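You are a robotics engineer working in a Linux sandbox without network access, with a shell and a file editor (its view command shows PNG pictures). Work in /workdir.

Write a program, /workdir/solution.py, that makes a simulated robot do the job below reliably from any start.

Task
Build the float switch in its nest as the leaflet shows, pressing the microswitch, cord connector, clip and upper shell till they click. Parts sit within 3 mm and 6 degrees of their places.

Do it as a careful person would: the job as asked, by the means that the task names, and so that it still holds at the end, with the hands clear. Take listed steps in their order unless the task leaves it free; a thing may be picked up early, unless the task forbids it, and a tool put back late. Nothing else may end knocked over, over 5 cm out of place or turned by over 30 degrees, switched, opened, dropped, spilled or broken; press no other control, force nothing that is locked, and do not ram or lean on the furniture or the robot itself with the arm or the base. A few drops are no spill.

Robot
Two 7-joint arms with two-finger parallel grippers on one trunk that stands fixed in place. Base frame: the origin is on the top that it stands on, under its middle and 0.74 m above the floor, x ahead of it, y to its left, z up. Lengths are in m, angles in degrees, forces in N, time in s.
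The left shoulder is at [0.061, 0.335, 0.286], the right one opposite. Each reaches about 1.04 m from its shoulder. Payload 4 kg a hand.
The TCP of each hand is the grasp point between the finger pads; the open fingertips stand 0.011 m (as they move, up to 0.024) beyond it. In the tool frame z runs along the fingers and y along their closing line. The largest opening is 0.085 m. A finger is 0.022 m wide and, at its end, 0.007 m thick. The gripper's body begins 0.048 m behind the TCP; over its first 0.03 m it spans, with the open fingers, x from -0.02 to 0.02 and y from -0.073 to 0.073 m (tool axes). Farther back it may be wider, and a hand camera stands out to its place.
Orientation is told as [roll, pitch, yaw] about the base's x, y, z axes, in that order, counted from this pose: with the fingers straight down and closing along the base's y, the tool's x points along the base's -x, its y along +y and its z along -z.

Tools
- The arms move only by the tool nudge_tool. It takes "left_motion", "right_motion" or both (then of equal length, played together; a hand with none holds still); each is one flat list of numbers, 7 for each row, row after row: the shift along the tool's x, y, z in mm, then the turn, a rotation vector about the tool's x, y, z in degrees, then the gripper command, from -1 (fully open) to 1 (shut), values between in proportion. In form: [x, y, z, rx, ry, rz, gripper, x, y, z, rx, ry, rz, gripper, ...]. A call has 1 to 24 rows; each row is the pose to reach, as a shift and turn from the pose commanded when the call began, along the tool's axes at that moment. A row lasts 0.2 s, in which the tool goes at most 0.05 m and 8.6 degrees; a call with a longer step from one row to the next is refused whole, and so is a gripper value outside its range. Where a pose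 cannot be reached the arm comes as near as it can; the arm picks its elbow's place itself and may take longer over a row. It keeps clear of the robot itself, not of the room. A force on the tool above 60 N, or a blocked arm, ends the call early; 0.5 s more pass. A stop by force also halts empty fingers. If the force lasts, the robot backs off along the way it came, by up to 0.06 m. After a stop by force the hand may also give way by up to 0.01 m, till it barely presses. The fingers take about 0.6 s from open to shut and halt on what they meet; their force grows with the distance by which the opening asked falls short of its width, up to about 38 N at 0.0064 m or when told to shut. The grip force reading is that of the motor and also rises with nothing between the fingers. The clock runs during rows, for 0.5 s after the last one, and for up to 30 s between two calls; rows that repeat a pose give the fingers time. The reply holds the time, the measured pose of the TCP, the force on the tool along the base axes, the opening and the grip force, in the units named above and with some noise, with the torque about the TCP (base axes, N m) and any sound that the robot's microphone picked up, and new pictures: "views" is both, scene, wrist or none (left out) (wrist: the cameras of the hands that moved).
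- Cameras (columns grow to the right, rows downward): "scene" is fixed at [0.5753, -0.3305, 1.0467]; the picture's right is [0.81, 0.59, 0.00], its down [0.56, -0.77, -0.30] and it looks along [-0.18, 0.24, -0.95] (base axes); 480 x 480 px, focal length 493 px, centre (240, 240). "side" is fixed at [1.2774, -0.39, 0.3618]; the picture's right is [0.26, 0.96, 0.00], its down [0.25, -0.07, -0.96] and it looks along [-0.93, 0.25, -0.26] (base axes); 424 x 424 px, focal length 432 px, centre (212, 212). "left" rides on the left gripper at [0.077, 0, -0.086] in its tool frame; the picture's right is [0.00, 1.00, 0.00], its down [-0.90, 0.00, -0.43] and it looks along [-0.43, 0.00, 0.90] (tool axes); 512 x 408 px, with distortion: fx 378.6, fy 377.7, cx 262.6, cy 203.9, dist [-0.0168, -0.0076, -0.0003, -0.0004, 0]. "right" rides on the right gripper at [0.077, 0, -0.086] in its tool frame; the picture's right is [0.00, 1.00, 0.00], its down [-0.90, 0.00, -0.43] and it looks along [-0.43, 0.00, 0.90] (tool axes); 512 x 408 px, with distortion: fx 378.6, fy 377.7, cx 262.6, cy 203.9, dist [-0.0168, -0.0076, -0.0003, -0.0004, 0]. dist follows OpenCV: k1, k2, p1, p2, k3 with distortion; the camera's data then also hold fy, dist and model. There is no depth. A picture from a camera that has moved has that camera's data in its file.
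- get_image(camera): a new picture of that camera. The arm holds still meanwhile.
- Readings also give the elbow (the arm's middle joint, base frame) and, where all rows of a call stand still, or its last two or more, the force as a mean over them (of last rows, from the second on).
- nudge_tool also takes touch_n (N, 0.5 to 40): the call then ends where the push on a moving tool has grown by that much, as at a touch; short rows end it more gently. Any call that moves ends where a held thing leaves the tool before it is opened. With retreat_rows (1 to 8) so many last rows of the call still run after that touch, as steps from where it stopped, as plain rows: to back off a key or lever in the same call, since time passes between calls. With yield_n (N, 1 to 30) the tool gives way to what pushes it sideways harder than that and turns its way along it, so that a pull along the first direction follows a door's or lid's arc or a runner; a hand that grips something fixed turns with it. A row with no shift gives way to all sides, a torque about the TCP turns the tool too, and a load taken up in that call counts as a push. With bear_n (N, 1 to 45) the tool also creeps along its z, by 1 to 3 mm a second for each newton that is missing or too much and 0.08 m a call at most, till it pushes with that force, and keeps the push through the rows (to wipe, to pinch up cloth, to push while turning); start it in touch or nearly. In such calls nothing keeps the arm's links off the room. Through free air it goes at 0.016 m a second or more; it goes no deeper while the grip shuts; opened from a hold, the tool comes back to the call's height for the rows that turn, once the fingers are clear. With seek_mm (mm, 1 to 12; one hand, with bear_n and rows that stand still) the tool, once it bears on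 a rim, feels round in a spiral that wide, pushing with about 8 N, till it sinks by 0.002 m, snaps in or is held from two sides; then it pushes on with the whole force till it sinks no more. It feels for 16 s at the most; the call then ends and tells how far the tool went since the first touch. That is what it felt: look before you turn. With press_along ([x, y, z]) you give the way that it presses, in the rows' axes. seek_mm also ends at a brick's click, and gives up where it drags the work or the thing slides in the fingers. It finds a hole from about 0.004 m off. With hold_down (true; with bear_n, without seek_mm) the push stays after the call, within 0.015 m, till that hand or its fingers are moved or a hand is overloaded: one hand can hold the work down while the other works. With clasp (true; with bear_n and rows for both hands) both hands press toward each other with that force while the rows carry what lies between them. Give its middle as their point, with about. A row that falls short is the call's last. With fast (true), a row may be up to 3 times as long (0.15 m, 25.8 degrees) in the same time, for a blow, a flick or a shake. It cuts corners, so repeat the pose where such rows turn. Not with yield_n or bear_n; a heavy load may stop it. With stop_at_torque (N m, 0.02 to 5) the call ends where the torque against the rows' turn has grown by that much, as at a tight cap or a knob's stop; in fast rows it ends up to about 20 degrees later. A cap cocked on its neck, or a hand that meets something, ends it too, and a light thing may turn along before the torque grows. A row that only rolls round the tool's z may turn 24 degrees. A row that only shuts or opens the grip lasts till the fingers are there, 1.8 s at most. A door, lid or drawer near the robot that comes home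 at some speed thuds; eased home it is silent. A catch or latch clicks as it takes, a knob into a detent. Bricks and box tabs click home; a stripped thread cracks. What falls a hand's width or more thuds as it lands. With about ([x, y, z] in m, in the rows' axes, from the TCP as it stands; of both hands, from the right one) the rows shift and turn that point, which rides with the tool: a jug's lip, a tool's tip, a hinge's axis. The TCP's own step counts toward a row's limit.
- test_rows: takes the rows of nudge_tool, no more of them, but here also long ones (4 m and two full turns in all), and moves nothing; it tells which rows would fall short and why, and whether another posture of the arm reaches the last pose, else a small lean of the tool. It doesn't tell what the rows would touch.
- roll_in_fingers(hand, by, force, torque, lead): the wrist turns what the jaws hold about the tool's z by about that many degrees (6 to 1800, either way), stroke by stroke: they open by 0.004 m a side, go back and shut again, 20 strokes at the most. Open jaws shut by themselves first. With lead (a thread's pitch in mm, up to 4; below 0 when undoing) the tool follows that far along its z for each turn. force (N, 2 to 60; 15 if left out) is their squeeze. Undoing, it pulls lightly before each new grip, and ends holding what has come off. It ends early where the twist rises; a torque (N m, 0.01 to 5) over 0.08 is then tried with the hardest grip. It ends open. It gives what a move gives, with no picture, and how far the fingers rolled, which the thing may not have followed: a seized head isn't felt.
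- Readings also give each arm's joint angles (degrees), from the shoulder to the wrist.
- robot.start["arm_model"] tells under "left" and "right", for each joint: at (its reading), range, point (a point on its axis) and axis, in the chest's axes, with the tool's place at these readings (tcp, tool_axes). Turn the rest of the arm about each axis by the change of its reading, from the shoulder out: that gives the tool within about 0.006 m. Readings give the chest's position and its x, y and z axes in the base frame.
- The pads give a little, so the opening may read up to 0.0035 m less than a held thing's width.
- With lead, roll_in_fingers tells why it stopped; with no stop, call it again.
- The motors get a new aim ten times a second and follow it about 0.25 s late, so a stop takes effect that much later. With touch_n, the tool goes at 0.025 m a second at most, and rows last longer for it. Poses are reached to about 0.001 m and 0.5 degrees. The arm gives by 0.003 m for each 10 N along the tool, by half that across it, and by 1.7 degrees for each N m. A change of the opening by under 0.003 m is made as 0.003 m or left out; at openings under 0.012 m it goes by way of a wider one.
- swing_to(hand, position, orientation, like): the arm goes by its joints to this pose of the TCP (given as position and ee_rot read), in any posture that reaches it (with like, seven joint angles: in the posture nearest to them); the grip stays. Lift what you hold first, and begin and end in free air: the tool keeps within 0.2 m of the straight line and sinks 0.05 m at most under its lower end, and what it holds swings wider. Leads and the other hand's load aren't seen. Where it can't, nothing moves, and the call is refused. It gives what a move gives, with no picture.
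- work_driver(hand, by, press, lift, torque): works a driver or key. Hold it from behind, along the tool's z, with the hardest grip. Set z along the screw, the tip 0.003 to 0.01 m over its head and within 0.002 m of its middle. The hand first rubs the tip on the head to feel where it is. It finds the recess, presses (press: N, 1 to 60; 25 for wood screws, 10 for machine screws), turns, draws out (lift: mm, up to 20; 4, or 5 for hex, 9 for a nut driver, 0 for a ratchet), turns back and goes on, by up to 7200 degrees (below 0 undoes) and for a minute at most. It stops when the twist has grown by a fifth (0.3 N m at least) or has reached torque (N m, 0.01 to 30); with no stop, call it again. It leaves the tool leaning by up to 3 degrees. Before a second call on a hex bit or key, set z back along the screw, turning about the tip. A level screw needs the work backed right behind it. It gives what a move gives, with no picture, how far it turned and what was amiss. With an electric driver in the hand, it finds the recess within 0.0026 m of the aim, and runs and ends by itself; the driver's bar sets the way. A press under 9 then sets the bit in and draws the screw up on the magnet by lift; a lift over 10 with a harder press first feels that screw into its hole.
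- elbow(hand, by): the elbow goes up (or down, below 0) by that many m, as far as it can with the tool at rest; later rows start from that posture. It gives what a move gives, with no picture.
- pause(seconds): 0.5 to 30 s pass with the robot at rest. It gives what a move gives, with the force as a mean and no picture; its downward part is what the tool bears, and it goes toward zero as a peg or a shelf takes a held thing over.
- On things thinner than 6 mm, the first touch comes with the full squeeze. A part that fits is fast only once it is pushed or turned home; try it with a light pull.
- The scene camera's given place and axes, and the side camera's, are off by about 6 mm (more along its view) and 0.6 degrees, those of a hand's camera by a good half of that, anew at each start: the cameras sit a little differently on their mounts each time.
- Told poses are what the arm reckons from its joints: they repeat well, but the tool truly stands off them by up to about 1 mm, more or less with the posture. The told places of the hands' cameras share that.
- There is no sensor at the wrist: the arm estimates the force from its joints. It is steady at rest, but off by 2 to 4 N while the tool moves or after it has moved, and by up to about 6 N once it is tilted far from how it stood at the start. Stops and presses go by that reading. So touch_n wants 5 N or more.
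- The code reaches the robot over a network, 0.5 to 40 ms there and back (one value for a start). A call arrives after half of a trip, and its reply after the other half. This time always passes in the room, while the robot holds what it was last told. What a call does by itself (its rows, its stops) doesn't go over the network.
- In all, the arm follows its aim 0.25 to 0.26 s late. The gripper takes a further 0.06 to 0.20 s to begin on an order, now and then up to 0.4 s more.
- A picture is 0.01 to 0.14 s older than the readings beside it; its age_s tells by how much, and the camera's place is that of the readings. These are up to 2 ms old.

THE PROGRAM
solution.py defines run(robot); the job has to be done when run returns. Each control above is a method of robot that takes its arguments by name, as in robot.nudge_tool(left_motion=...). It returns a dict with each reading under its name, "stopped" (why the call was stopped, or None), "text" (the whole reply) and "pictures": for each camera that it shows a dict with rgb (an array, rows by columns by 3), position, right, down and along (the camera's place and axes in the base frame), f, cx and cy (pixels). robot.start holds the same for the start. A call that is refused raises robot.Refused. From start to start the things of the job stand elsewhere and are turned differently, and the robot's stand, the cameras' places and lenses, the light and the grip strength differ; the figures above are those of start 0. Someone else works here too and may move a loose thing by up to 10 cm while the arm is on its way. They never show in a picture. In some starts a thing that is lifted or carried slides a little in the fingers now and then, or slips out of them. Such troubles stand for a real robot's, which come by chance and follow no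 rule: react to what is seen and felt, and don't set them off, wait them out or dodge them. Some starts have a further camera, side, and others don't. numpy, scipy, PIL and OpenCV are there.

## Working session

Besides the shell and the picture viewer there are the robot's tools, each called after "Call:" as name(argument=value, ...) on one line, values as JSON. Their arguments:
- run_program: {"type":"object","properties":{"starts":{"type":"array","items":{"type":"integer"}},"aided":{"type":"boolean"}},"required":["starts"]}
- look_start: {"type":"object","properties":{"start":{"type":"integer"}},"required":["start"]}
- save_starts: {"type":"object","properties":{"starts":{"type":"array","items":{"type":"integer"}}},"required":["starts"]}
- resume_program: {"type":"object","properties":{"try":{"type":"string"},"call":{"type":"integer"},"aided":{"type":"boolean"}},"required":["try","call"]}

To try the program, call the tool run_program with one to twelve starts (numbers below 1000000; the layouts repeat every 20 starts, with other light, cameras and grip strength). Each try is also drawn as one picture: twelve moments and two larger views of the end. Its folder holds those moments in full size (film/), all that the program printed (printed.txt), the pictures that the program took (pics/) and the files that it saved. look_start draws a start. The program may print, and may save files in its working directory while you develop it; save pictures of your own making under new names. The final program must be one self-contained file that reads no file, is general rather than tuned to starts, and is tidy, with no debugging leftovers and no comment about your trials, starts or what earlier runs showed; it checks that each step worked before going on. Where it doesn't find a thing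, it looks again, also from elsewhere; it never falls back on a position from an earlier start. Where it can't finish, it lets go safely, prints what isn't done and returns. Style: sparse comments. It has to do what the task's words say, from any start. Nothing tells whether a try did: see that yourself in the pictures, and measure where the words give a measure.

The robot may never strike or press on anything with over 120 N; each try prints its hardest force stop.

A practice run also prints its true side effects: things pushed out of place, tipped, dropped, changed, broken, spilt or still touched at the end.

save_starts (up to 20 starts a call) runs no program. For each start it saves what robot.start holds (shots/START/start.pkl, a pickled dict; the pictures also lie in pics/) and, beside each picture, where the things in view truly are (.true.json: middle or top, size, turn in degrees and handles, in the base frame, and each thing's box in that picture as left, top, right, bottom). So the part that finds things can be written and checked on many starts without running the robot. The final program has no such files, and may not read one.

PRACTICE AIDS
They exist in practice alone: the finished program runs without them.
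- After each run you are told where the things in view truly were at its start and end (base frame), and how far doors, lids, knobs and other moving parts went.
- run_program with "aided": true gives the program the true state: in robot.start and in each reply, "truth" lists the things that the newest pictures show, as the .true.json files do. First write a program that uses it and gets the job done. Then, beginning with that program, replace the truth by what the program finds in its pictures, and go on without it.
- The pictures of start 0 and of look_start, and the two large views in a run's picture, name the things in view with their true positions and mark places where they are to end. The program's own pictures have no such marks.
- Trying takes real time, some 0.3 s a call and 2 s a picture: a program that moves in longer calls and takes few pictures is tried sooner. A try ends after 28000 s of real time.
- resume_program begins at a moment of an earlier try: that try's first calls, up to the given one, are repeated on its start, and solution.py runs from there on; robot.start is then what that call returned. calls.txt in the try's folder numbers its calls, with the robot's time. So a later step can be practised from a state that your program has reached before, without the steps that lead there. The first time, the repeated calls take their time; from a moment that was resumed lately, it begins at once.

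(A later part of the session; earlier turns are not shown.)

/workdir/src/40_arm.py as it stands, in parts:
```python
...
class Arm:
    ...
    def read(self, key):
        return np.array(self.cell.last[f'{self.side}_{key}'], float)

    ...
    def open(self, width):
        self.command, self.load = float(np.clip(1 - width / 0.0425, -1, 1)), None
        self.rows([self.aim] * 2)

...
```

```bash
cd /workdir && cp -r src src_064 && python3 tools/rep.py 64 64 12; grep -h "^nest (.*\[" runs/064_*/notes.txt; grep "built steel" runs/064_*/notes.txt
```

```text
## 064_start157 DONE snaps 4 ['END sim time 587.4 calls 331 real 528']
    lower shell : TROUBLE Trouble('the lower shell is not as it was seen') 65.2 34
    ball cage : [swing_to t=223.4] stopped (left hand): the held thing left the tool; the commanded pose is now the measured one
    ball cage : NOTE resync (-8.4 -1.7 -0.0 | -0.2 -0.1 10.0)
    ball cage : TROUBLE Trouble('the ball cage slipped out of the fingers') 223.4 132
    ball cage : astray ball cage score 17.225 share 0.71 [389.4 -96.4  24.1] yaw 8.18 lean 159.147
    ball cage : grasp (0, 0) False left width 0.047 lie 159.147
    ball cage : set down at (376.8 7.9 21.1 | -159.4 -3.5 88.7)
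    ball cage : astray ball cage score 13.786 share 0.699 [377.    8.    7.4] yaw 89.872 lean 179.991
    ball cage : grasp (48, 0) False right width 0.046 lie 90.0
    ball cage : set down at (342.0 8.5 13.5 | 90.0 -0.0 90.1)
    ball cage : astray ball cage score 13.629 share 0.545 [349.9   9.2  12.7] yaw 89.939 lean 89.99
    ball cage : grasp (36, 0) False right width 0.046 lie 0.0
## 064_start161 DONE snaps 4 ['END sim time 504.0 calls 311 real 486']
    striker : TROUBLE Trouble('the striker is not as it was seen') 248.4 143
    clip : down (0.6 0.2 6.9 | 0.0 -0.0 0.2) [ 0.7 -0.4  0.9] proud 6.953
    upper shell : SLID (0.9 -0.4 -0.8 | 0.1 -1.1 -0.7) kept 0.451 free 0.711 px 1.712
    upper shell : SLID (-1.0 0.1 0.1 | -0.0 0.5 0.2) kept 0.489 free 0.758 px 2.086
    upper shell : SLID (0.5 0.1 1.3 | 0.1 -2.7 0.1) kept 0.594 free 0.825 px 1.626
    upper shell : down (0.6 -0.4 4.9 | -0.1 -3.0 0.3) [-0.3 -0.3 -0.7] proud 7.386
    upper shell : down (0.0 0.4 4.2 | -0.2 -0.7 0.3) [-0.4 -0.5  6.7] proud 4.777
    upper shell : SLID (0.5 -0.0 1.1 | 0.1 -3.8 -0.0) kept 0.505 free 0.759 px 1.259
    upper shell : SLID (-0.5 0.0 -1.2 | -0.1 3.8 0.1) kept 0.536 free 0.788 px 1.556
    upper shell : down (0.6 0.7 13.7 | -0.0 3.7 0.4) [-0.2 -1.9 -0.6] proud 16.875
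    upper shell : SLID (0.4 0.0 1.0 | 0.0 -2.2 -0.0) kept 0.626 free 0.803 px 1.203
    upper shell : down (0.5 -0.0 3.4 | -0.1 -2.4 0.1) [-0.9 -0.6  4.1] proud 5.535
## 064_start162 DONE snaps 4 ['END sim time 356.1 calls 244 real 333']
    microswitch : SLID (0.1 0.0 -1.4 | 0.0 -0.5 -0.1) kept 0.196 free 0.769 px 2.243
    upper shell : down (0.6 0.5 2.2 | -0.1 -0.2 -0.0) [-0.5  0.6  4.2] proud 2.41
## 064_start163 DONE snaps 4 ['END sim time 373.9 calls 248 real 344']
    cord connector : SLID (0.4 0.0 -2.2 | 0.0 -1.3 -0.1) kept 0.343 free 0.801 px 4.209
    cord connector : SLID (0.3 -0.0 -0.1 | 0.0 -1.6 -0.0) kept 0.724 free 0.839 px 1.369
    ball cage : SLID (-0.0 -0.0 -2.0 | -0.1 -0.0 -0.0) kept 0.416 free 0.696 px 3.809
    upper shell : down (0.7 0.0 2.2 | -0.0 -0.2 0.2) [1.2 0.3 3.2] proud 2.397
## 064_start164 DONE snaps 4 ['END sim time 456.1 calls 301 real 451']
    cord connector : down (-0.4 0.0 7.4 | 0.2 0.1 0.1) [1.  0.8 0.8] proud 7.434
    striker : SLID (-1.0 -0.0 0.3 | -0.0 1.9 0.0) kept 0.425 free 0.606 px 1.395
    clip : SLID (0.1 0.0 -1.9 | 0.0 -0.3 -0.0) kept 0.437 free 0.781 px 3.563
    upper shell : SLID (-0.1 -0.1 -0.4 | 0.0 -0.7 -0.3) kept 0.486 free 0.759 px 1.329
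    upper shell : SLID (-1.7 0.0 -3.0 | -0.0 9.3 0.0) kept 0.24 free 0.801 px 4.478
    upper shell : down (-0.3 0.2 10.6 | -0.0 9.3 -0.1) [0.1 0.4 1.4] proud 18.371
    upper shell : SLID (0.7 -0.2 0.2 | 0.0 -0.6 -0.2) kept 0.526 free 0.669 px 1.337
    upper shell : SLID (-0.0 0.1 1.7 | 0.0 -4.0 0.0) kept 0.364 free 0.892 px 2.935
    upper shell : down (0.2 0.8 5.1 | 0.1 -4.3 0.1) [-0.7 -0.6  8.1] proud 8.696
    upper shell : SLID (0.5 0.0 1.0 | 0.0 -2.7 0.1) kept 0.657 free 0.859 px 1.625
    upper shell : down (0.9 0.4 5.8 | -0.1 -3.1 0.1) [ 1.3 -0.7  0.8] proud 8.384
    upper shell : SLID (2.5 0.1 -0.8 | 0.0 1.6 0.3) kept 0.364 free 0.671 px 7.428
## 064_start165 DONE snaps 4 ['END sim time 538.4 calls 322 real 461']
    ball cage : grasp (0, 0) False right width 0.027 lie 0.0
    ball cage : set down at (422.0 -252.0 0.0 | 0.0 0.0 -44.9)
    ball cage : astray ball cage score 20.972 share 0.731 [ 422.4 -251.5    7.8] yaw -44.845 lean 0.019
    striker : TROUBLE Trouble('the striker is not as it was seen') 267.9 165
    steel ball : grasp (-8, 0) False left width 0.019 lie 0.0
    steel ball : set down at (182.0 -204.0 -0.0 | 0.0 0.0 -45.0)
    steel ball : astray steel ball score 5.884 share 0.525 [ 182.2 -203.9    9.4] yaw 2.827 lean 0.003
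    upper shell : grasp (0, 0) False right width 0.057 lie 0.0
    upper shell : set down at (446.3 -252.3 0.0 | 0.0 0.0 -45.0)
    upper shell : astray upper shell score 19.058 share 0.891 [ 446.  -252.3   14.6] yaw -45.39 lean 0.022
    upper shell : down (1.0 -0.2 2.5 | -0.2 -0.4 0.1) [-0.8 -1.2  6. ] proud 2.908
## 064_start166 DONE snaps 4 ['END sim time 699.4 calls 372 real 607']
    microswitch : TROUBLE Trouble('the microswitch is not as it was seen') 110.8 62
    steel ball : [nudge_tool t=311.9] heard: thud / stopped in row 4 (left hand): the held thing left the tool; the commanded pose is now the measured one
    steel ball : TROUBLE Trouble('the steel ball slipped out of the fingers') 311.9 193
    steel ball : astray steel ball score 4.888 share 0.453 [606.8  62.    9.2] yaw 9.189 lean 0.002
    steel ball : SLID (1.0 0.0 -0.5 | -0.0 0.0 -0.0) kept 0.239 free 0.392 px 1.527
    steel ball : SLID (-0.4 0.0 -0.1 | 0.0 0.0 0.0) kept 0.364 free 0.43 px 1.269
    clip : astray clip score 6.514 share 0.393 [540.8  11.3  12.9] yaw -176.716 lean 25.741
    clip : grasp (8, 18) False left width 0.033 lie 0.0
    clip : TROUBLE Trouble('the clip is not as it was seen') 421.8 254
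    clip : astray clip score 2.644 share 0.18 [496.3 -46.1  57. ] yaw -47.927 lean 72.687
    clip : astray clip score 5.285 share 0.251 [489.8 -48.8  48.5] yaw 98.638 lean 110.811
    clip : astray clip score 17.157 share 0.63 [ 399.7 -218.3    7.8] yaw -17.199 lean 0.022
## 064_start167 DONE snaps 4 ['END sim time 521.8 calls 320 real 474']
    lower shell : grasp (8, 0) False right width 0.052 lie 0.0
    lower shell : set down at (278.0 107.5 0.0 | 0.0 0.0 -90.0)
    lower shell : astray lower shell score 31.997 share 0.806 [278.5 108.4   8.3] yaw -90.12 lean 0.042
    microswitch : TROUBLE Trouble('the microswitch is not as it was seen') 148.4 79
    microswitch : grasp (-16, 0) False right width 0.028 lie 0.0
    microswitch : set down at (158.0 108.8 0.0 | 0.0 0.0 -89.9)
    microswitch : astray microswitch score 15.384 share 0.833 [157.8 108.1   4.7] yaw -90.364 lean 0.127
    striker : SLID (-1.1 -0.1 0.9 | -0.0 2.5 -0.1) kept 0.422 free 0.652 px 1.57
    striker : down (-1.1 0.3 14.2 | 0.0 0.1 -0.1) [1.3 1.3 0.7] proud 14.171
    striker : down (-1.2 0.2 14.1 | 0.0 0.1 -0.1) [-0.3  0.3  0.6] proud 14.145
    striker : SLID (0.5 0.0 0.4 | 0.0 -2.2 -0.0) kept 0.526 free 0.634 px 1.28
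    striker : down (-1.7 -0.1 14.5 | -0.0 0.1 0.2) [-0.5  0.5 -0.4] proud 14.481
## 064_start168 DONE snaps 4 ['END sim time 387.3 calls 241 real 341']
## 064_start169 DONE snaps 4 ['END sim time 627.2 calls 337 real 583']
    lower shell : SLID (0.7 0.0 -1.2 | 0.0 1.4 -0.0) kept 0.324 free 0.532 px 2.585
    cord connector : SLID (1.0 0.0 -2.1 | 0.0 -2.5 -0.2) kept 0.398 free 0.65 px 3.219
    cord connector : SLID (-1.8 -0.1 2.3 | -0.0 2.1 0.1) kept 0.46 free 0.548 px 2.106
    cord connector : down (-1.3 0.0 2.4 | -0.1 2.0 0.0) [0.7 0.  1.1] proud 2.871
    ball cage : [swing_to t=189.9] stopped (right hand): the held thing left the tool; the commanded pose is now the measured one
    ball cage : NOTE resync (-1.5 1.1 0.2 | -0.1 0.0 0.1)
    ball cage : TROUBLE Trouble('the ball cage slipped out of the fingers') 189.9 124
    ball cage : astray ball cage score 8.183 share 0.415 [485.  -51.9  26.7] yaw -178.765 lean 85.674
    ball cage : grasp (0, 0) False right width 0.047 lie 85.674
    ball cage : set down at (514.1 -153.7 14.7 | -85.7 3.2 -89.8)
    ball cage : astray ball cage score 10.252 share 0.513 [ 523.7 -153.2   13.2] yaw -91.852 lean 89.979
    ball cage : grasp (36, 0) False right width 0.046 lie 0.0
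## 064_start170 DONE snaps 4 ['END sim time 414.4 calls 267 real 378']
    clip : SLID (0.5 0.0 -4.2 | -0.0 -0.4 0.0) kept 0.244 free 0.556 px 9.043
    clip : down (0.3 0.2 2.2 | 0.0 -0.2 0.0) [1.6 2.  1.7] proud 2.347
    upper shell : TROUBLE Trouble('the upper shell is not as it was seen') 337.3 222
    upper shell : SLID (2.1 -0.5 -1.7 | 0.0 4.0 -1.1) kept 0.264 free 0.858 px 7.797
    upper shell : SLID (-0.5 -0.2 0.3 | 0.1 -0.5 -0.6) kept 0.569 free 0.775 px 1.447
    upper shell : down (1.0 -0.4 16.7 | -0.2 0.0 -0.0) [ 1.3  3.2 -0.4] proud 16.845
    upper shell : SLID (0.3 -0.0 -0.7 | -0.0 1.1 -0.1) kept 0.627 free 0.744 px 1.246
    upper shell : SLID (-0.8 0.1 0.4 | -0.0 0.3 0.2) kept 0.614 free 0.92 px 1.21
## 064_start171 DONE snaps 4 ['END sim time 434.3 calls 272 real 399']
    lower shell : grasp (16, 0) False right width 0.052 lie 0.0
    lower shell : set down at (190.6 -130.8 0.0 | 0.0 0.0 0.1)
    lower shell : astray lower shell score 28.25 share 0.722 [ 189.9 -130.7    8.5] yaw 0.187 lean 0.062
    microswitch : SLID (0.6 0.0 -1.9 | -0.0 -0.5 0.1) kept 0.22 free 0.828 px 2.116
    microswitch : SLID (0.8 0.1 -1.1 | 0.0 -2.5 0.0) kept 0.49 free 0.693 px 1.58
    microswitch : down (-0.2 -0.2 5.4 | -0.2 -0.1 0.0) [ 0.7  2.1 -0.3] proud 5.405
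    ball cage : SLID (0.3 0.0 -1.9 | -0.0 -0.6 0.0) kept 0.281 free 0.473 px 2.445
    upper shell : SLID (0.7 -0.3 -0.4 | 0.0 -1.5 -0.6) kept 0.556 free 0.742 px 1.213
    upper shell : SLID (-0.8 0.1 -0.0 | 0.0 0.9 0.2) kept 0.538 free 0.747 px 1.569
nest (402.2 -99.5 1.1 | -0.0 -0.0 0.1) 0.738 [0.74, 0.31] left
nest (402.4 -102.6 -2.9 | -0.0 0.0 -0.1) 0.775 [0.77, 0.34] right
nest (452.0 -99.2 -1.0 | -0.0 -0.0 -0.0) 0.722 [0.72, 0.31] right
nest (453.1 -100.2 0.2 | -0.0 -0.1 0.0) 0.814 [0.81, 0.37] left
nest (503.0 -49.5 -0.0 | -0.0 -0.0 -0.1) 0.765 [0.77, 0.33] left
nest (503.7 -50.0 -0.7 | -0.0 -0.0 -0.1) 0.801 [0.8, 0.34] right
nest (502.6 -50.0 -0.1 | 0.0 -0.0 -0.1) 0.802 [0.8, 0.35] left
nest (503.3 -49.5 -1.0 | -0.0 -0.0 -0.0) 0.743 [0.74, 0.32] right
nest (503.2 -49.5 0.2 | 0.0 -0.0 -0.0) 0.808 [0.81, 0.33] left
nest (502.2 -49.1 -0.3 | -0.0 -0.0 0.1) 0.731 [0.73, 0.31] right
nest (285.6 -285.0 1.4 | -0.0 -0.0 -45.0) 0.781 [0.78, 0.35] left
nest (285.5 -284.7 -0.5 | -0.0 0.0 -44.9) 0.803 [0.8, 0.31] right
nest (502.5 -49.7 -0.2 | -0.0 0.0 0.0) 0.769 [0.77, 0.34] left
nest (502.2 -49.5 -1.3 | 0.0 0.0 0.0) 0.812 [0.81, 0.33] right
nest (298.8 -54.3 -1.4 | -0.0 -0.0 -89.9) 0.669 [0.67, 0.31] right
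nest (299.8 -53.1 0.5 | 0.1 -0.0 -90.0) 0.609 [0.61, 0.28] left
nest (302.9 -49.8 0.0 | -0.0 -0.0 0.0) 0.77 [0.77, 0.33] left
nest (302.6 -51.0 -0.7 | 0.1 0.0 -0.1) 0.738 [0.74, 0.3] right
nest (502.1 -49.7 -0.6 | 0.0 0.0 -0.1) 0.592 [0.59, 0.28] right
nest (501.9 -50.4 -0.6 | -0.0 0.1 -0.2) 0.73 [0.73, 0.31] left
nest (453.5 -50.6 -0.1 | -0.0 -0.1 -0.2) 0.768 [0.77, 0.33] left
nest (452.1 -51.0 -0.9 | 0.0 -0.0 -0.1) 0.746 [0.75, 0.33] right
nest (402.1 -50.8 0.1 | -0.0 0.0 -0.0) 0.732 [0.73, 0.31] left
nest (403.7 -49.1 -0.7 | -0.0 -0.0 0.1) 0.711 [0.71, 0.33] right
runs/064_start157/notes.txt:built steel ball (-0.6 -0.3 0.2 | -0.1 0.2 0.1) 0.571 
runs/064_start161/notes.txt:built steel ball (0.1 0.2 0.2 | -0.5 0.4 -0.1) 0.645 
runs/064_start162/notes.txt:built steel ball (-0.0 -0.5 0.2 | -0.9 -0.3 0.3) 0.732 
runs/064_start163/notes.txt:built steel ball (0.2 -0.3 -0.1 | -1.3 -0.2 0.4) 0.691 
runs/064_start164/notes.txt:built steel ball (0.0 0.1 0.1 | -0.9 0.4 -0.3) 0.662 
runs/064_start165/notes.txt:built steel ball (-0.1 0.1 0.6 | -0.9 -0.1 0.2) 0.67 
runs/064_start166/notes.txt:built steel ball (-0.4 0.3 -0.1 | -0.5 0.4 -0.1) 0.66 
runs/064_start167/notes.txt:built steel ball (0.2 0.2 0.2 | -0.0 -0.1 0.0) 0.627 
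runs/064_start168/notes.txt:built steel ball (0.2 0.3 0.4 | -0.6 -0.0 0.1) 0.608 
runs/064_start169/notes.txt:built steel ball (-0.3 0.0 -0.2 | -0.8 0.6 -0.2) 0.656 
runs/064_start170/notes.txt:built steel ball (-0.4 0.4 0.3 | -0.4 -0.2 -0.1) 0.705 
runs/064_start171/notes.txt:built steel ball (0.2 -0.2 -0.1 | -0.6 0.4 -0.2) 0.686 
```

View /workdir/runs/064_start167/film.png

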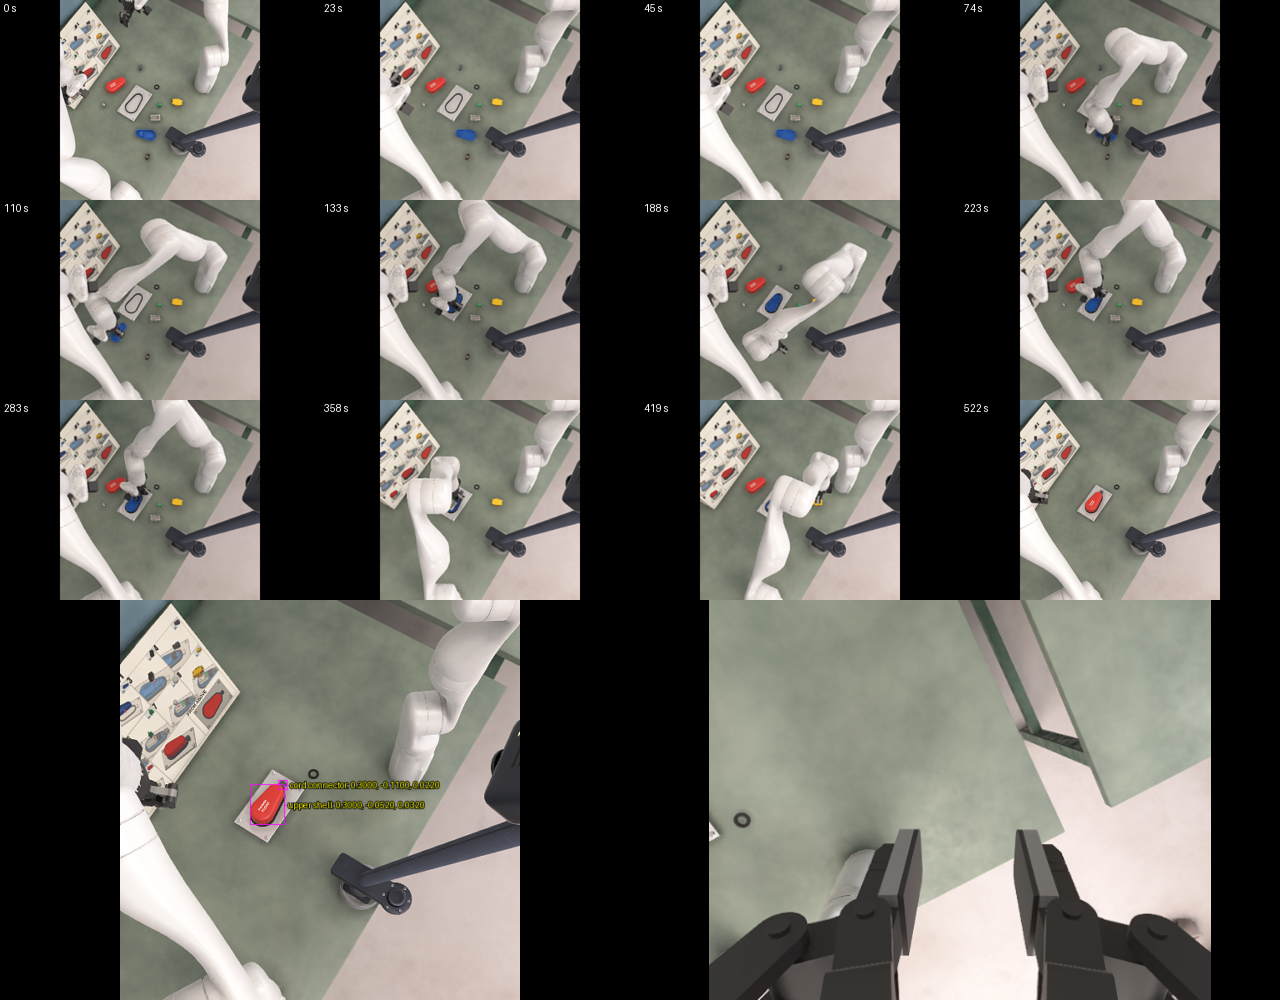

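```bash
cd /workdir && grep -n "^spot" runs/064_start166/notes.txt; awk '/===== clip/{f=1} /===== upper/{f=0} f' runs/064_start166/notes.txt | cut -c1-190 | head -60; echo; awk '/===== striker/{f=1} /===== steel/{f=0} f' runs/064_start167/notes.txt | grep -v "stopped in row" | cut -c1-190
```

```text
8:spot lower shell [0.2351 0.0086 0.    ] [0.1]
9:spot microswitch [0.3274 0.1365 0.    ] [0.3, 3.7, 4.5]
10:spot cord connector [ 0.6014 -0.1449  0.    ] [0.4, 3.4, 5.0]
11:spot ball cage [ 0.3353 -0.0288  0.    ] [0.2, 2.6, 4.5]
12:spot striker [ 0.2579 -0.1583  0.    ] [0.3, 12.3]
13:spot steel ball [0.604  0.0584 0.    ] [0.3, 2.9, 3.3]
14:spot clip None [4.9]
15:spot upper shell [ 0.8011 -0.1152  0.    ] [0.5]
===== clip 348.5 221
guesses clip [4.2, 3.9, 3.79, 3.78, 3.72, 3.68, 3.68, 3.63]
astray clip score 6.514 share 0.393 [540.8  11.3  12.9] yaw -176.716 lean 25.741 
astray took 19.967 views 248 250
grasp (8, 18) False left width 0.033 lie 0.0
track (545.3 20.1 5.7 | -25.2 -5.3 -178.0) 0.11
TROUBLE Trouble('the clip is not as it was seen') 421.8 254
===== clip 421.8 254
guesses clip [4.03, 4.03, 3.54, 3.54, 3.3, 3.3, 3.23, 3.12]
astray clip score 2.644 share 0.18 [496.3 -46.1  57. ] yaw -47.927 lean 72.687 
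astray took 17.823 views 255 257
guesses clip [4.21, 4.12, 4.09, 3.97, 3.97, 3.95, 3.95, 3.92]
astray clip score 5.285 share 0.251 [489.8 -48.8  48.5] yaw 98.638 lean 110.811 
astray took 20.385 views 282 284
guesses clip [7.41, 7.38, 7.0, 6.91, 6.71, 6.68, 5.45, 5.45]
astray clip score 17.157 share 0.63 [ 399.7 -218.3    7.8] yaw -17.199 lean 0.022 
astray took 4.285 views 288 290
grasp (0, 0) True right width 0.033 lie None
track (398.2 -218.4 -0.2 | -0.0 -0.0 -17.2) 0.849
track (398.1 -218.5 -0.3 | -0.0 -0.0 -17.2) 0.841
gripped (398.0 -218.4 -0.3 | 0.0 0.0 -17.2) 0.774 width 0.033 in hand (0.0 0.0 -0.3 | 0.2 0.2 0.0)
in hand (-0.2 0.0 -0.2 | 0.0 0.0 -0.0) kept 0.751 free 0.765 px 0.163 0.033
in hand (-0.1 -0.0 -0.1 | -0.0 0.1 0.0) kept 0.742 free 0.749 px 0.091 0.033
nest moved (-0.9 0.1 -0.3 | 0.0 -0.0 0.0) 0.94 / lower shell (0.1 -0.3 0.0 | 0.0 0.0 -0.4) 0.77 / ball cage (0.4 -0.0 0.0 | 0.0 0.0 0.1) 0.79
hover error (0.4 0.2 41.2 | 0.1 -0.0 0.1)
in hand (-0.1 -0.0 -0.1 | -0.0 0.1 -0.0) kept 0.774 free 0.779 px 0.044 0.033
nest moved (-0.1 0.1 -0.2 | 0.0 -0.0 -0.0) 0.93 / lower shell (0.2 -0.3 0.0 | -0.0 -0.0 -0.3) 0.73 / ball cage (0.3 -0.0 0.0 | 0.0 -0.0 0.1) 0.57
hover error (0.4 0.3 13.4 | 0.0 -0.1 0.0)
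in hand (0.0 0.0 0.1 | 0.1 -0.0 -0.1) kept 0.761 free 0.764 px 0.151 0.033
down (-0.1 -0.1 1.3 | -0.0 -0.1 -0.0) [ 1.6 -0.5 -2.3] proud 1.379
nest moved (-0.1 -0.3 -0.0 | 0.0 -0.0 -0.0) 0.96 / lower shell (0.1 -0.3 0.1 | -0.0 0.0 -0.4) 0.74 / ball cage (0.4 0.1 0.0 | -0.0 0.0 0.1) 0.34
built clip (0.5 0.5 1.4 | 0.1 -0.5 0.1) 0.835 
   [nudge_tool t=575.6] stopped in row 14 (right hand): the force on the tool changed by as much as was asked; the commanded pose now lies on the row's line, as far along as the tool got
press touch (-0.2 0.2 -0.5 | -0.1 0.1 -0.0) [ 1.   0.3 -1. ]
push 0.01 [ 2.5  0.6 14.4] (-0.3 -0.2 -0.1 | 0.3 0.7 0.1)
   [nudge_tool t=578.2] heard: snap
push 0.013 [ 2.5  0.1 18.4] (-0.5 0.5 0.9 | 0.4 0.8 -0.0)

===== striker 327.0 182
recognise striker 0.796 (187.9 -111.1 -0.1 | -0.0 0.0 60.2) colour 0.888
grasp (0, 0) True left width 0.018 lie None
track (188.2 -110.1 -0.1 | -0.0 -0.0 60.4) 0.77
track (188.2 -110.3 -0.2 | -0.0 -0.0 60.3) 0.665
gripped (188.1 -110.4 -0.2 | -0.0 -0.1 60.0) 0.582 width 0.018 in hand (-0.1 0.1 0.3 | 0.1 0.0 -0.1)
in hand (0.4 -0.0 -0.5 | -0.0 -0.1 0.0) kept 0.779 free 0.786 px 0.236 0.018
in hand (-1.1 -0.1 0.9 | -0.0 2.5 -0.1) kept 0.422 free 0.652 px 1.57 0.018
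SLID (-1.1 -0.1 0.9 | -0.0 2.5 -0.1) kept 0.422 free 0.652 px 1.57 
nest moved (-1.2 0.6 -0.2 | 0.0 -0.0 -0.1) 0.81 / lower shell (-0.5 -0.3 -0.0 | -0.0 0.0 -0.2) 0.69 / ball cage (-0.5 -0.1 0.0 | 0.0 -0.0 -0.1) 0.63
hover error (0.4 -0.1 38.1 | 0.2 2.3 -0.3)
in hand (0.8 0.1 -0.4 | 0.0 -1.6 -0.1) kept 0.539 free 0.626 px 1.038 0.018
nest moved (0.1 -0.0 -0.1 | -0.0 -0.0 0.0) 0.80 / lower shell (-0.7 -0.3 -0.0 | -0.0 0.0 -0.3) 0.70 / ball cage (-0.5 -0.0 0.0 | -0.0 -0.0 0.0) 0.61
hover error (-1.2 0.3 18.8 | 0.0 -0.1 -0.2)
in hand (0.5 0.1 -0.1 | 0.0 -1.5 -0.1) kept 0.545 free 0.666 px 0.76 0.018
down (-1.1 0.3 14.2 | 0.0 0.1 -0.1) [1.3 1.3 0.7] proud 14.171
in hand (0.6 0.0 -0.0 | 0.0 -1.5 -0.0) kept 0.513 free 0.595 px 1.056 0.018
nest moved (-0.1 0.1 -0.1 | -0.0 -0.0 0.0) 0.80 / lower shell (-0.7 -0.3 -0.0 | 0.0 0.0 -0.3) 0.70 / ball cage (-0.2 0.0 0.0 | 0.0 -0.0 0.1) 0.59
hover error (-1.6 0.0 24.0 | 0.0 -0.0 -0.3)
in hand (0.8 0.1 -0.4 | 0.0 -1.5 0.0) kept 0.56 free 0.633 px 1.041 0.018
nest moved (0.2 -0.1 0.2 | -0.0 -0.0 0.0) 0.81 / lower shell (-0.7 -0.3 0.0 | 0.0 0.0 -0.3) 0.70 / ball cage (-0.2 0.0 0.0 | 0.0 -0.0 0.1) 0.63
hover error (-1.4 0.2 18.9 | 0.0 -0.0 -0.2)
in hand (0.4 0.1 0.2 | 0.0 -1.7 -0.1) kept 0.532 free 0.661 px 0.806 0.018
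down (-1.2 0.2 14.1 | 0.0 0.1 -0.1) [-0.3  0.3  0.6] proud 14.145
in hand (0.5 0.0 0.4 | 0.0 -2.2 -0.0) kept 0.526 free 0.634 px 1.28 0.018
SLID (0.5 0.0 0.4 | 0.0 -2.2 -0.0) kept 0.526 free 0.634 px 1.28 
nest moved (-0.3 0.3 0.1 | -0.0 -0.0 -0.0) 0.80 / lower shell (-0.7 -0.3 0.0 | 0.0 0.0 -0.3) 0.71 / ball cage (-0.1 0.1 0.0 | 0.0 -0.0 0.1) 0.59
hover error (-2.0 -0.3 24.4 | 0.0 -2.2 -0.3)
in hand (-0.3 -0.0 0.3 | 0.0 -0.2 -0.0) kept 0.629 free 0.639 px 0.326 0.018
nest moved (0.2 0.3 0.0 | -0.0 -0.0 0.0) 0.83 / lower shell (-0.7 -0.3 0.0 | -0.0 0.0 -0.3) 0.69 / ball cage (-0.0 0.1 -0.0 | 0.0 -0.0 0.1) 0.62
hover error (-2.0 -0.4 18.5 | -0.0 0.0 0.1)
in hand (0.1 0.0 -0.4 | 0.0 0.2 -0.1) kept 0.644 free 0.672 px 0.316 0.018
down (-1.7 -0.1 14.5 | -0.0 0.1 0.2) [-0.5  0.5 -0.4] proud 14.481
in hand (-0.0 0.0 0.0 | 0.0 -0.2 -0.1) kept 0.617 free 0.634 px 0.271 0.018
nest moved (0.1 -0.3 -0.0 | -0.0 -0.0 -0.0) 0.82 / lower shell (-0.7 -0.3 0.0 | -0.0 0.0 -0.3) 0.70 / ball cage (0.0 0.1 0.0 | 0.0 -0.0 0.1) 0.62
hover error (0.3 0.4 23.9 | -0.0 -0.0 0.1)
in hand (-0.2 -0.0 0.1 | 0.0 0.2 -0.1) kept 0.615 free 0.634 px 0.314 0.018
nest moved (-0.2 -0.1 -0.1 | -0.0 -0.0 0.0) 0.81 / lower shell (-0.7 -0.3 0.0 | -0.0 0.0 -0.3) 0.70 / ball cage (0.1 0.1 0.0 | 0.0 -0.0 0.2) 0.62
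hover error (-1.0 -0.4 18.5 | -0.0 0.0 0.0)
in hand (-0.8 -0.1 1.1 | 0.0 1.9 -0.1) kept 0.51 free 0.505 px 2.035 0.018
down (-0.0 0.3 1.6 | -0.0 0.1 0.1) [0.2 0.4 1.1] proud 1.641
nest moved (0.3 0.2 0.2 | -0.0 -0.0 -0.0) 0.83 / lower shell (-0.5 -0.3 -0.0 | -0.0 0.0 -0.2) 0.73 / ball cage (0.1 0.2 0.0 | 0.0 -0.0 0.1) 0.70
built striker (0.3 0.2 0.9 | -0.3 -0.8 -0.1) 0.69 
```

```bash
cd /workdir && awk '/===== upper/{f=1} f' runs/064_start161/notes.txt | grep -v "stopped in row\|^SLID" | cut -c1-170 | head -80
```

```text
===== upper shell 363.1 223
recognise upper shell 0.884 (399.0 -246.2 0.3 | 0.0 0.0 166.7) colour 0.423
grasp (0, 0) True right width 0.057 lie None
track (399.0 -246.1 0.4 | -0.0 0.0 166.6) 0.938
track (398.5 -246.1 0.1 | -0.0 0.0 166.6) 0.888
gripped (398.4 -246.2 0.4 | -0.0 -0.3 166.3) 0.804 width 0.057 in hand (0.0 -0.0 0.3 | 0.1 -0.4 -0.4)
in hand (0.4 0.1 -0.5 | -0.0 -0.7 0.1) kept 0.777 free 0.889 px 0.808 0.057
in hand (0.9 -0.4 -0.8 | 0.1 -1.1 -0.7) kept 0.451 free 0.711 px 1.712 0.057
nest moved (-0.0 -0.1 0.5 | 0.0 0.0 0.1) 0.64 / lower shell (-0.1 0.3 -0.0 | 0.0 -0.0 -0.1) 0.34 / ball cage (0.8 0.5 0.0 | -0.0 0.0 -0.5) 0.10
hover error (1.1 -0.8 55.0 | -0.0 -1.1 -0.9)
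in hand (-1.0 0.1 0.1 | -0.0 0.5 0.2) kept 0.489 free 0.758 px 2.086 0.057
nest moved (-0.1 -0.0 -0.3 | 0.0 0.0 -0.1) 0.60 / lower shell (0.3 0.4 -0.0 | -0.0 -0.0 -0.1) 0.38 / ball cage (0.7 0.4 0.0 | 0.0 0.0 -0.5) 0.00
hover error (-0.9 0.1 26.1 | 0.1 0.7 0.2)
in hand (0.0 0.0 0.0 | 0.0 0.0 -0.0) kept 0.771 free 0.778 px 0.151 0.057
nest moved (-0.2 0.1 0.1 | 0.0 0.0 -0.0) 0.60 / lower shell (0.4 0.5 -0.0 | -0.0 0.0 -0.1) 0.35 / ball cage (0.7 0.4 0.0 | 0.0 0.0 -0.5) 0.00
hover error (0.8 0.1 25.2 | -0.2 0.3 0.2)
in hand (0.5 0.1 1.3 | 0.1 -2.7 0.1) kept 0.594 free 0.825 px 1.626 0.057
down (0.6 -0.4 4.9 | -0.1 -3.0 0.3) [-0.3 -0.3 -0.7] proud 7.386
in hand (0.1 -0.0 0.1 | 0.0 -1.0 -0.0) kept 0.715 free 0.763 px 0.443 0.057
nest moved (-0.0 -0.1 0.1 | 0.0 0.0 0.0) 0.63 / lower shell (0.5 0.3 0.0 | 0.0 0.0 -0.1) 0.36 / ball cage (0.7 0.4 -0.0 | -0.0 -0.0 -0.5) 0.00
hover error (0.9 0.2 28.3 | -0.2 -3.0 0.4)
in hand (0.1 -0.0 0.1 | 0.0 -1.1 -0.0) kept 0.705 free 0.748 px 0.555 0.057
nest moved (-0.0 -0.3 -0.1 | 0.0 0.0 0.0) 0.66 / lower shell (0.3 0.4 -0.0 | 0.0 0.0 -0.1) 0.36 / ball cage (0.7 0.4 0.0 | 0.0 0.0 -0.5) 0.00
hover error (0.8 0.5 27.1 | -0.1 -0.4 0.3)
in hand (0.5 0.0 1.0 | 0.0 -2.7 0.0) kept 0.645 free 0.806 px 1.156 0.057
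down (0.0 0.4 4.2 | -0.2 -0.7 0.3) [-0.4 -0.5  6.7] proud 4.777
in hand (0.5 -0.0 1.1 | 0.1 -3.8 -0.0) kept 0.505 free 0.759 px 1.259 0.057
nest moved (0.0 0.1 0.3 | 0.0 0.0 -0.0) 0.64 / lower shell (0.2 0.6 -0.0 | -0.0 -0.0 -0.2) 0.31 / ball cage (0.7 0.4 0.0 | 0.0 0.0 -0.5) 0.00
hover error (-0.3 -0.4 27.6 | -0.1 -4.1 0.3)
in hand (0.0 0.0 0.0 | 0.0 -0.2 0.1) kept 0.756 free 0.762 px 0.105 0.057
nest moved (-0.2 0.1 -0.1 | 0.0 0.0 0.0) 0.76 / lower shell (0.2 0.6 -0.0 | -0.0 0.0 -0.2) 0.28 / ball cage (0.7 0.4 0.0 | 0.0 0.0 -0.5) 0.00
hover error (1.1 -0.2 27.0 | -0.2 -0.3 0.3)
in hand (-0.5 0.0 -1.2 | -0.1 3.8 0.1) kept 0.536 free 0.788 px 1.556 0.057
down (0.6 0.7 13.7 | -0.0 3.7 0.4) [-0.2 -1.9 -0.6] proud 16.875
in hand (0.0 -0.0 0.1 | 0.1 -0.7 0.0) kept 0.726 free 0.745 px 0.447 0.057
nest moved (0.0 0.1 0.1 | 0.0 0.0 0.0) 0.76 / lower shell (0.4 0.3 0.0 | 0.0 0.0 -0.0) 0.28 / ball cage (0.7 0.4 0.0 | 0.0 0.0 -0.5) 0.00
hover error (1.7 0.2 27.9 | -0.1 3.7 0.5)
in hand (-0.0 -0.0 0.1 | 0.0 -0.7 -0.1) kept 0.722 free 0.75 px 0.458 0.057
nest moved (0.2 0.1 -0.2 | 0.0 0.0 -0.0) 0.65 / lower shell (0.1 0.6 -0.0 | -0.0 -0.0 -0.2) 0.32 / ball cage (0.7 0.4 0.0 | 0.0 0.0 -0.5) 0.00
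hover error (0.7 0.4 26.6 | -0.3 -0.2 0.5)
in hand (0.4 0.0 1.0 | 0.0 -2.2 -0.0) kept 0.626 free 0.803 px 1.203 0.057
down (0.5 -0.0 3.4 | -0.1 -2.4 0.1) [-0.9 -0.6  4.1] proud 5.535
in hand (0.0 -0.0 -0.0 | -0.0 -0.6 -0.1) kept 0.727 free 0.765 px 0.425 0.057
nest moved (0.1 -0.1 0.1 | 0.0 0.0 -0.0) 0.63 / lower shell (0.9 0.3 0.0 | 0.0 0.0 -0.1) 0.43 / ball cage (0.7 0.4 0.0 | 0.0 0.0 -0.5) 0.00
hover error (-0.5 -0.9 26.6 | -0.2 -2.6 0.0)
in hand (-0.0 -0.0 -0.0 | 0.0 -0.5 0.0) kept 0.734 free 0.77 px 0.473 0.057
nest moved (-0.0 0.1 0.0 | 0.0 0.0 0.0) 0.72 / lower shell (0.9 0.2 0.0 | -0.0 0.0 -0.0) 0.26 / ball cage (0.7 0.4 0.0 | 0.0 0.0 -0.5) 0.00
hover error (0.4 0.2 26.5 | -0.1 -0.3 0.0)
in hand (0.3 -0.0 0.5 | 0.0 -1.4 -0.0) kept 0.774 free 0.828 px 0.537 0.057
down (0.6 0.3 5.5 | -0.2 -0.7 0.0) [-1.  -0.9  0.9] proud 6.218
in hand (0.3 -0.0 0.6 | 0.0 -2.7 -0.0) kept 0.615 free 0.773 px 0.737 0.057
nest moved (0.0 -0.2 -0.1 | 0.0 0.0 0.0) 0.72 / lower shell (0.6 0.1 -0.0 | 0.0 -0.0 0.0) 0.31 / ball cage (0.7 0.4 0.0 | 0.0 0.0 -0.5) 0.00
hover error (0.8 1.5 29.5 | -0.1 -0.1 0.0)
in hand (0.3 -0.0 0.6 | 0.1 -2.5 -0.0) kept 0.622 free 0.797 px 0.734 0.057
nest moved (0.1 0.3 0.1 | 0.0 0.0 -0.0) 0.72 / lower shell (0.9 0.1 -0.0 | 0.0 0.0 -0.0) 0.28 / ball cage (0.7 0.4 0.0 | 0.0 0.0 -0.5) 0.00
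hover error (0.9 -0.3 25.6 | -0.1 -0.1 0.0)
in hand (-0.2 -0.0 -0.5 | -0.0 1.0 -0.0) kept 0.71 free 0.797 px 0.589 0.057
down (0.7 0.8 16.5 | -0.2 -0.0 0.0) [ 1.2  0.1 -0.6] proud 16.585
in hand (-0.2 -0.0 -0.4 | -0.0 0.7 -0.0) kept 0.66 free 0.722 px 0.5 0.057
nest moved (-0.2 -0.0 -0.0 | -0.0 0.0 -0.0) 0.71 / lower shell (0.5 0.1 -0.0 | 0.0 -0.0 0.0) 0.31 / ball cage (0.7 0.4 0.0 | 0.0 0.0 -0.5) 0.00
hover error (-0.9 -0.6 31.3 | -0.1 -0.1 0.0)
in hand (-0.2 -0.0 -0.4 | 0.0 0.4 0.0) kept 0.699 free 0.757 px 0.511 0.057
nest moved (0.1 -0.2 0.1 | 0.0 0.0 0.0) 0.73 / lower shell (0.6 0.2 -0.0 | 0.0 -0.0 0.0) 0.32 / ball cage (0.7 0.4 0.0 | 0.0 0.0 -0.5) 0.00
hover error (0.3 0.4 25.7 | -0.2 -0.1 0.0)
in hand (-0.4 -0.0 -0.9 | -0.0 2.2 0.0) kept 0.642 free 0.796 px 1.038 0.057
down (0.8 0.7 16.1 | -0.1 -0.0 0.0) [ 0.9 -0.3  1.1] proud 16.19
in hand (-0.2 -0.1 -0.9 | -0.0 2.0 -0.1) kept 0.549 free 0.691 px 0.976 0.057
nest moved (-0.2 -0.0 -0.1 | -0.0 0.0 0.0) 0.73 / lower shell (0.5 0.1 -0.0 | 0.0 -0.0 -0.1) 0.38 / ball cage (0.4 0.5 -0.0 | -0.0 -0.0 -0.6) 0.09
hover error (3.8 0.3 30.2 | -0.1 -0.1 -0.0)
in hand (-0.3 -0.0 -0.9 | -0.0 1.8 -0.0) kept 0.615 free 0.756 px 0.999 0.057
nest moved (0.0 0.3 0.2 | 0.0 0.0 -0.0) 0.70 / lower shell (0.8 0.3 -0.0 | -0.0 -0.0 -0.0) 0.45 / ball cage (0.7 0.4 0.0 | 0.0 0.0 -0.5) 0.00
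hover error (0.7 0.3 25.2 | -0.1 -0.1 -0.0)
in hand (-0.1 -0.0 -0.1 | 0.0 0.5 0.0) kept 0.783 free 0.801 px 0.201 0.057
down (1.1 0.3 1.1 | -0.1 -0.3 -0.0) [-0.6 -1.2  3.5] proud 1.389
nest moved (0.0 -0.2 -0.4 | -0.0 0.0 0.0) 0.72 / lower shell (0.8 0.3 0.0 | 0.0 0.0 -0.0) 0.00 / ball cage (0.7 0.4 0.0 | 0.0 0.0 -0.5) 0.00
built upper shell (-0.6 0.2 1.1 | -0.7 -1.8 -0.1) 0.833 
press touch (-0.4 0.2 -0.8 | 0.1 -0.3 0.0) [-2.4 -0.5  1.6]
push 0.01 [-1.3 -0.7 20.5] (-0.2 0.5 -0.3 | -0.2 -0.8 0.0)
push 0.013 [ 0.  -0.7 23.7] (0.0 0.6 -0.3 | -0.3 -0.9 0.0)
push 0.016 [-0.3 -0.6 29.2] (0.4 0.5 0.1 | -0.4 -1.1 0.0)
```

```bash
cd /workdir && cat > tools/land.py <<'E'
import glob,re,sys,collections
for b in sys.argv[1:]:
    C=collections.defaultdict(list)
    for d in sorted(glob.glob('/workdir/runs/%s_*'%b)):
        try: L=open(d+'/notes.txt').read().splitlines()
        except: continue
        n=collections.Counter(); part=None
        for l in L:
            if l.startswith('====='): part=l[6:].rsplit(' ',2)[0]
            if l.startswith('down'): n[part]+=1
        for p,k in n.items(): C[p].append(k)
    print(b,' '.join('%s:%s'%(p.split()[-1][:5] if 'shell' not in p else p[:5],''.join(str(min(k,9)) for k in v)) for p,v in C.items()))
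E
python3 tools/land.py 039 040 041 043 046 056 064
```

```text
039 lower:111111111111 micro:111111111111 conne:11111121111 cage:11111111111 strik:11111111111 ball:11111111111 clip:11211211111 upper:11111111111
040 lower:111111111111 micro:111811111171 conne:111111111111 cage:111111111111 strik:111411121111 ball:111111111111 clip:121111111111 upper:111511112211
041 lower:111111111111 micro:111111111111 conne:111111111111 cage:11111111111 strik:11111111111 ball:11111111111 clip:11111111111 upper:11121111221
043 lower:111111111111 micro:11111111111 conne:1111111111 cage:11111111111 strik:11111111111 ball:11111111111 clip:21111111111 upper:11111112111
046 lower:111111111111 micro:111111111111 conne:111111111111 cage:111111111111 strik:111111112111 ball:11111111111 clip:11111111111 upper:21111112121
056 lower:111111111111 micro:111111112111 conne:111111111111 cage:111111111111 strik:111111111111 ball:111111111111 clip:111111111111 upper:211121111111
064 lower:111111111111 micro:111111111112 conne:111121111111 cage:111111111111 strik:111111141111 ball:111111111111 clip:121111111111 upper:181161121221
```

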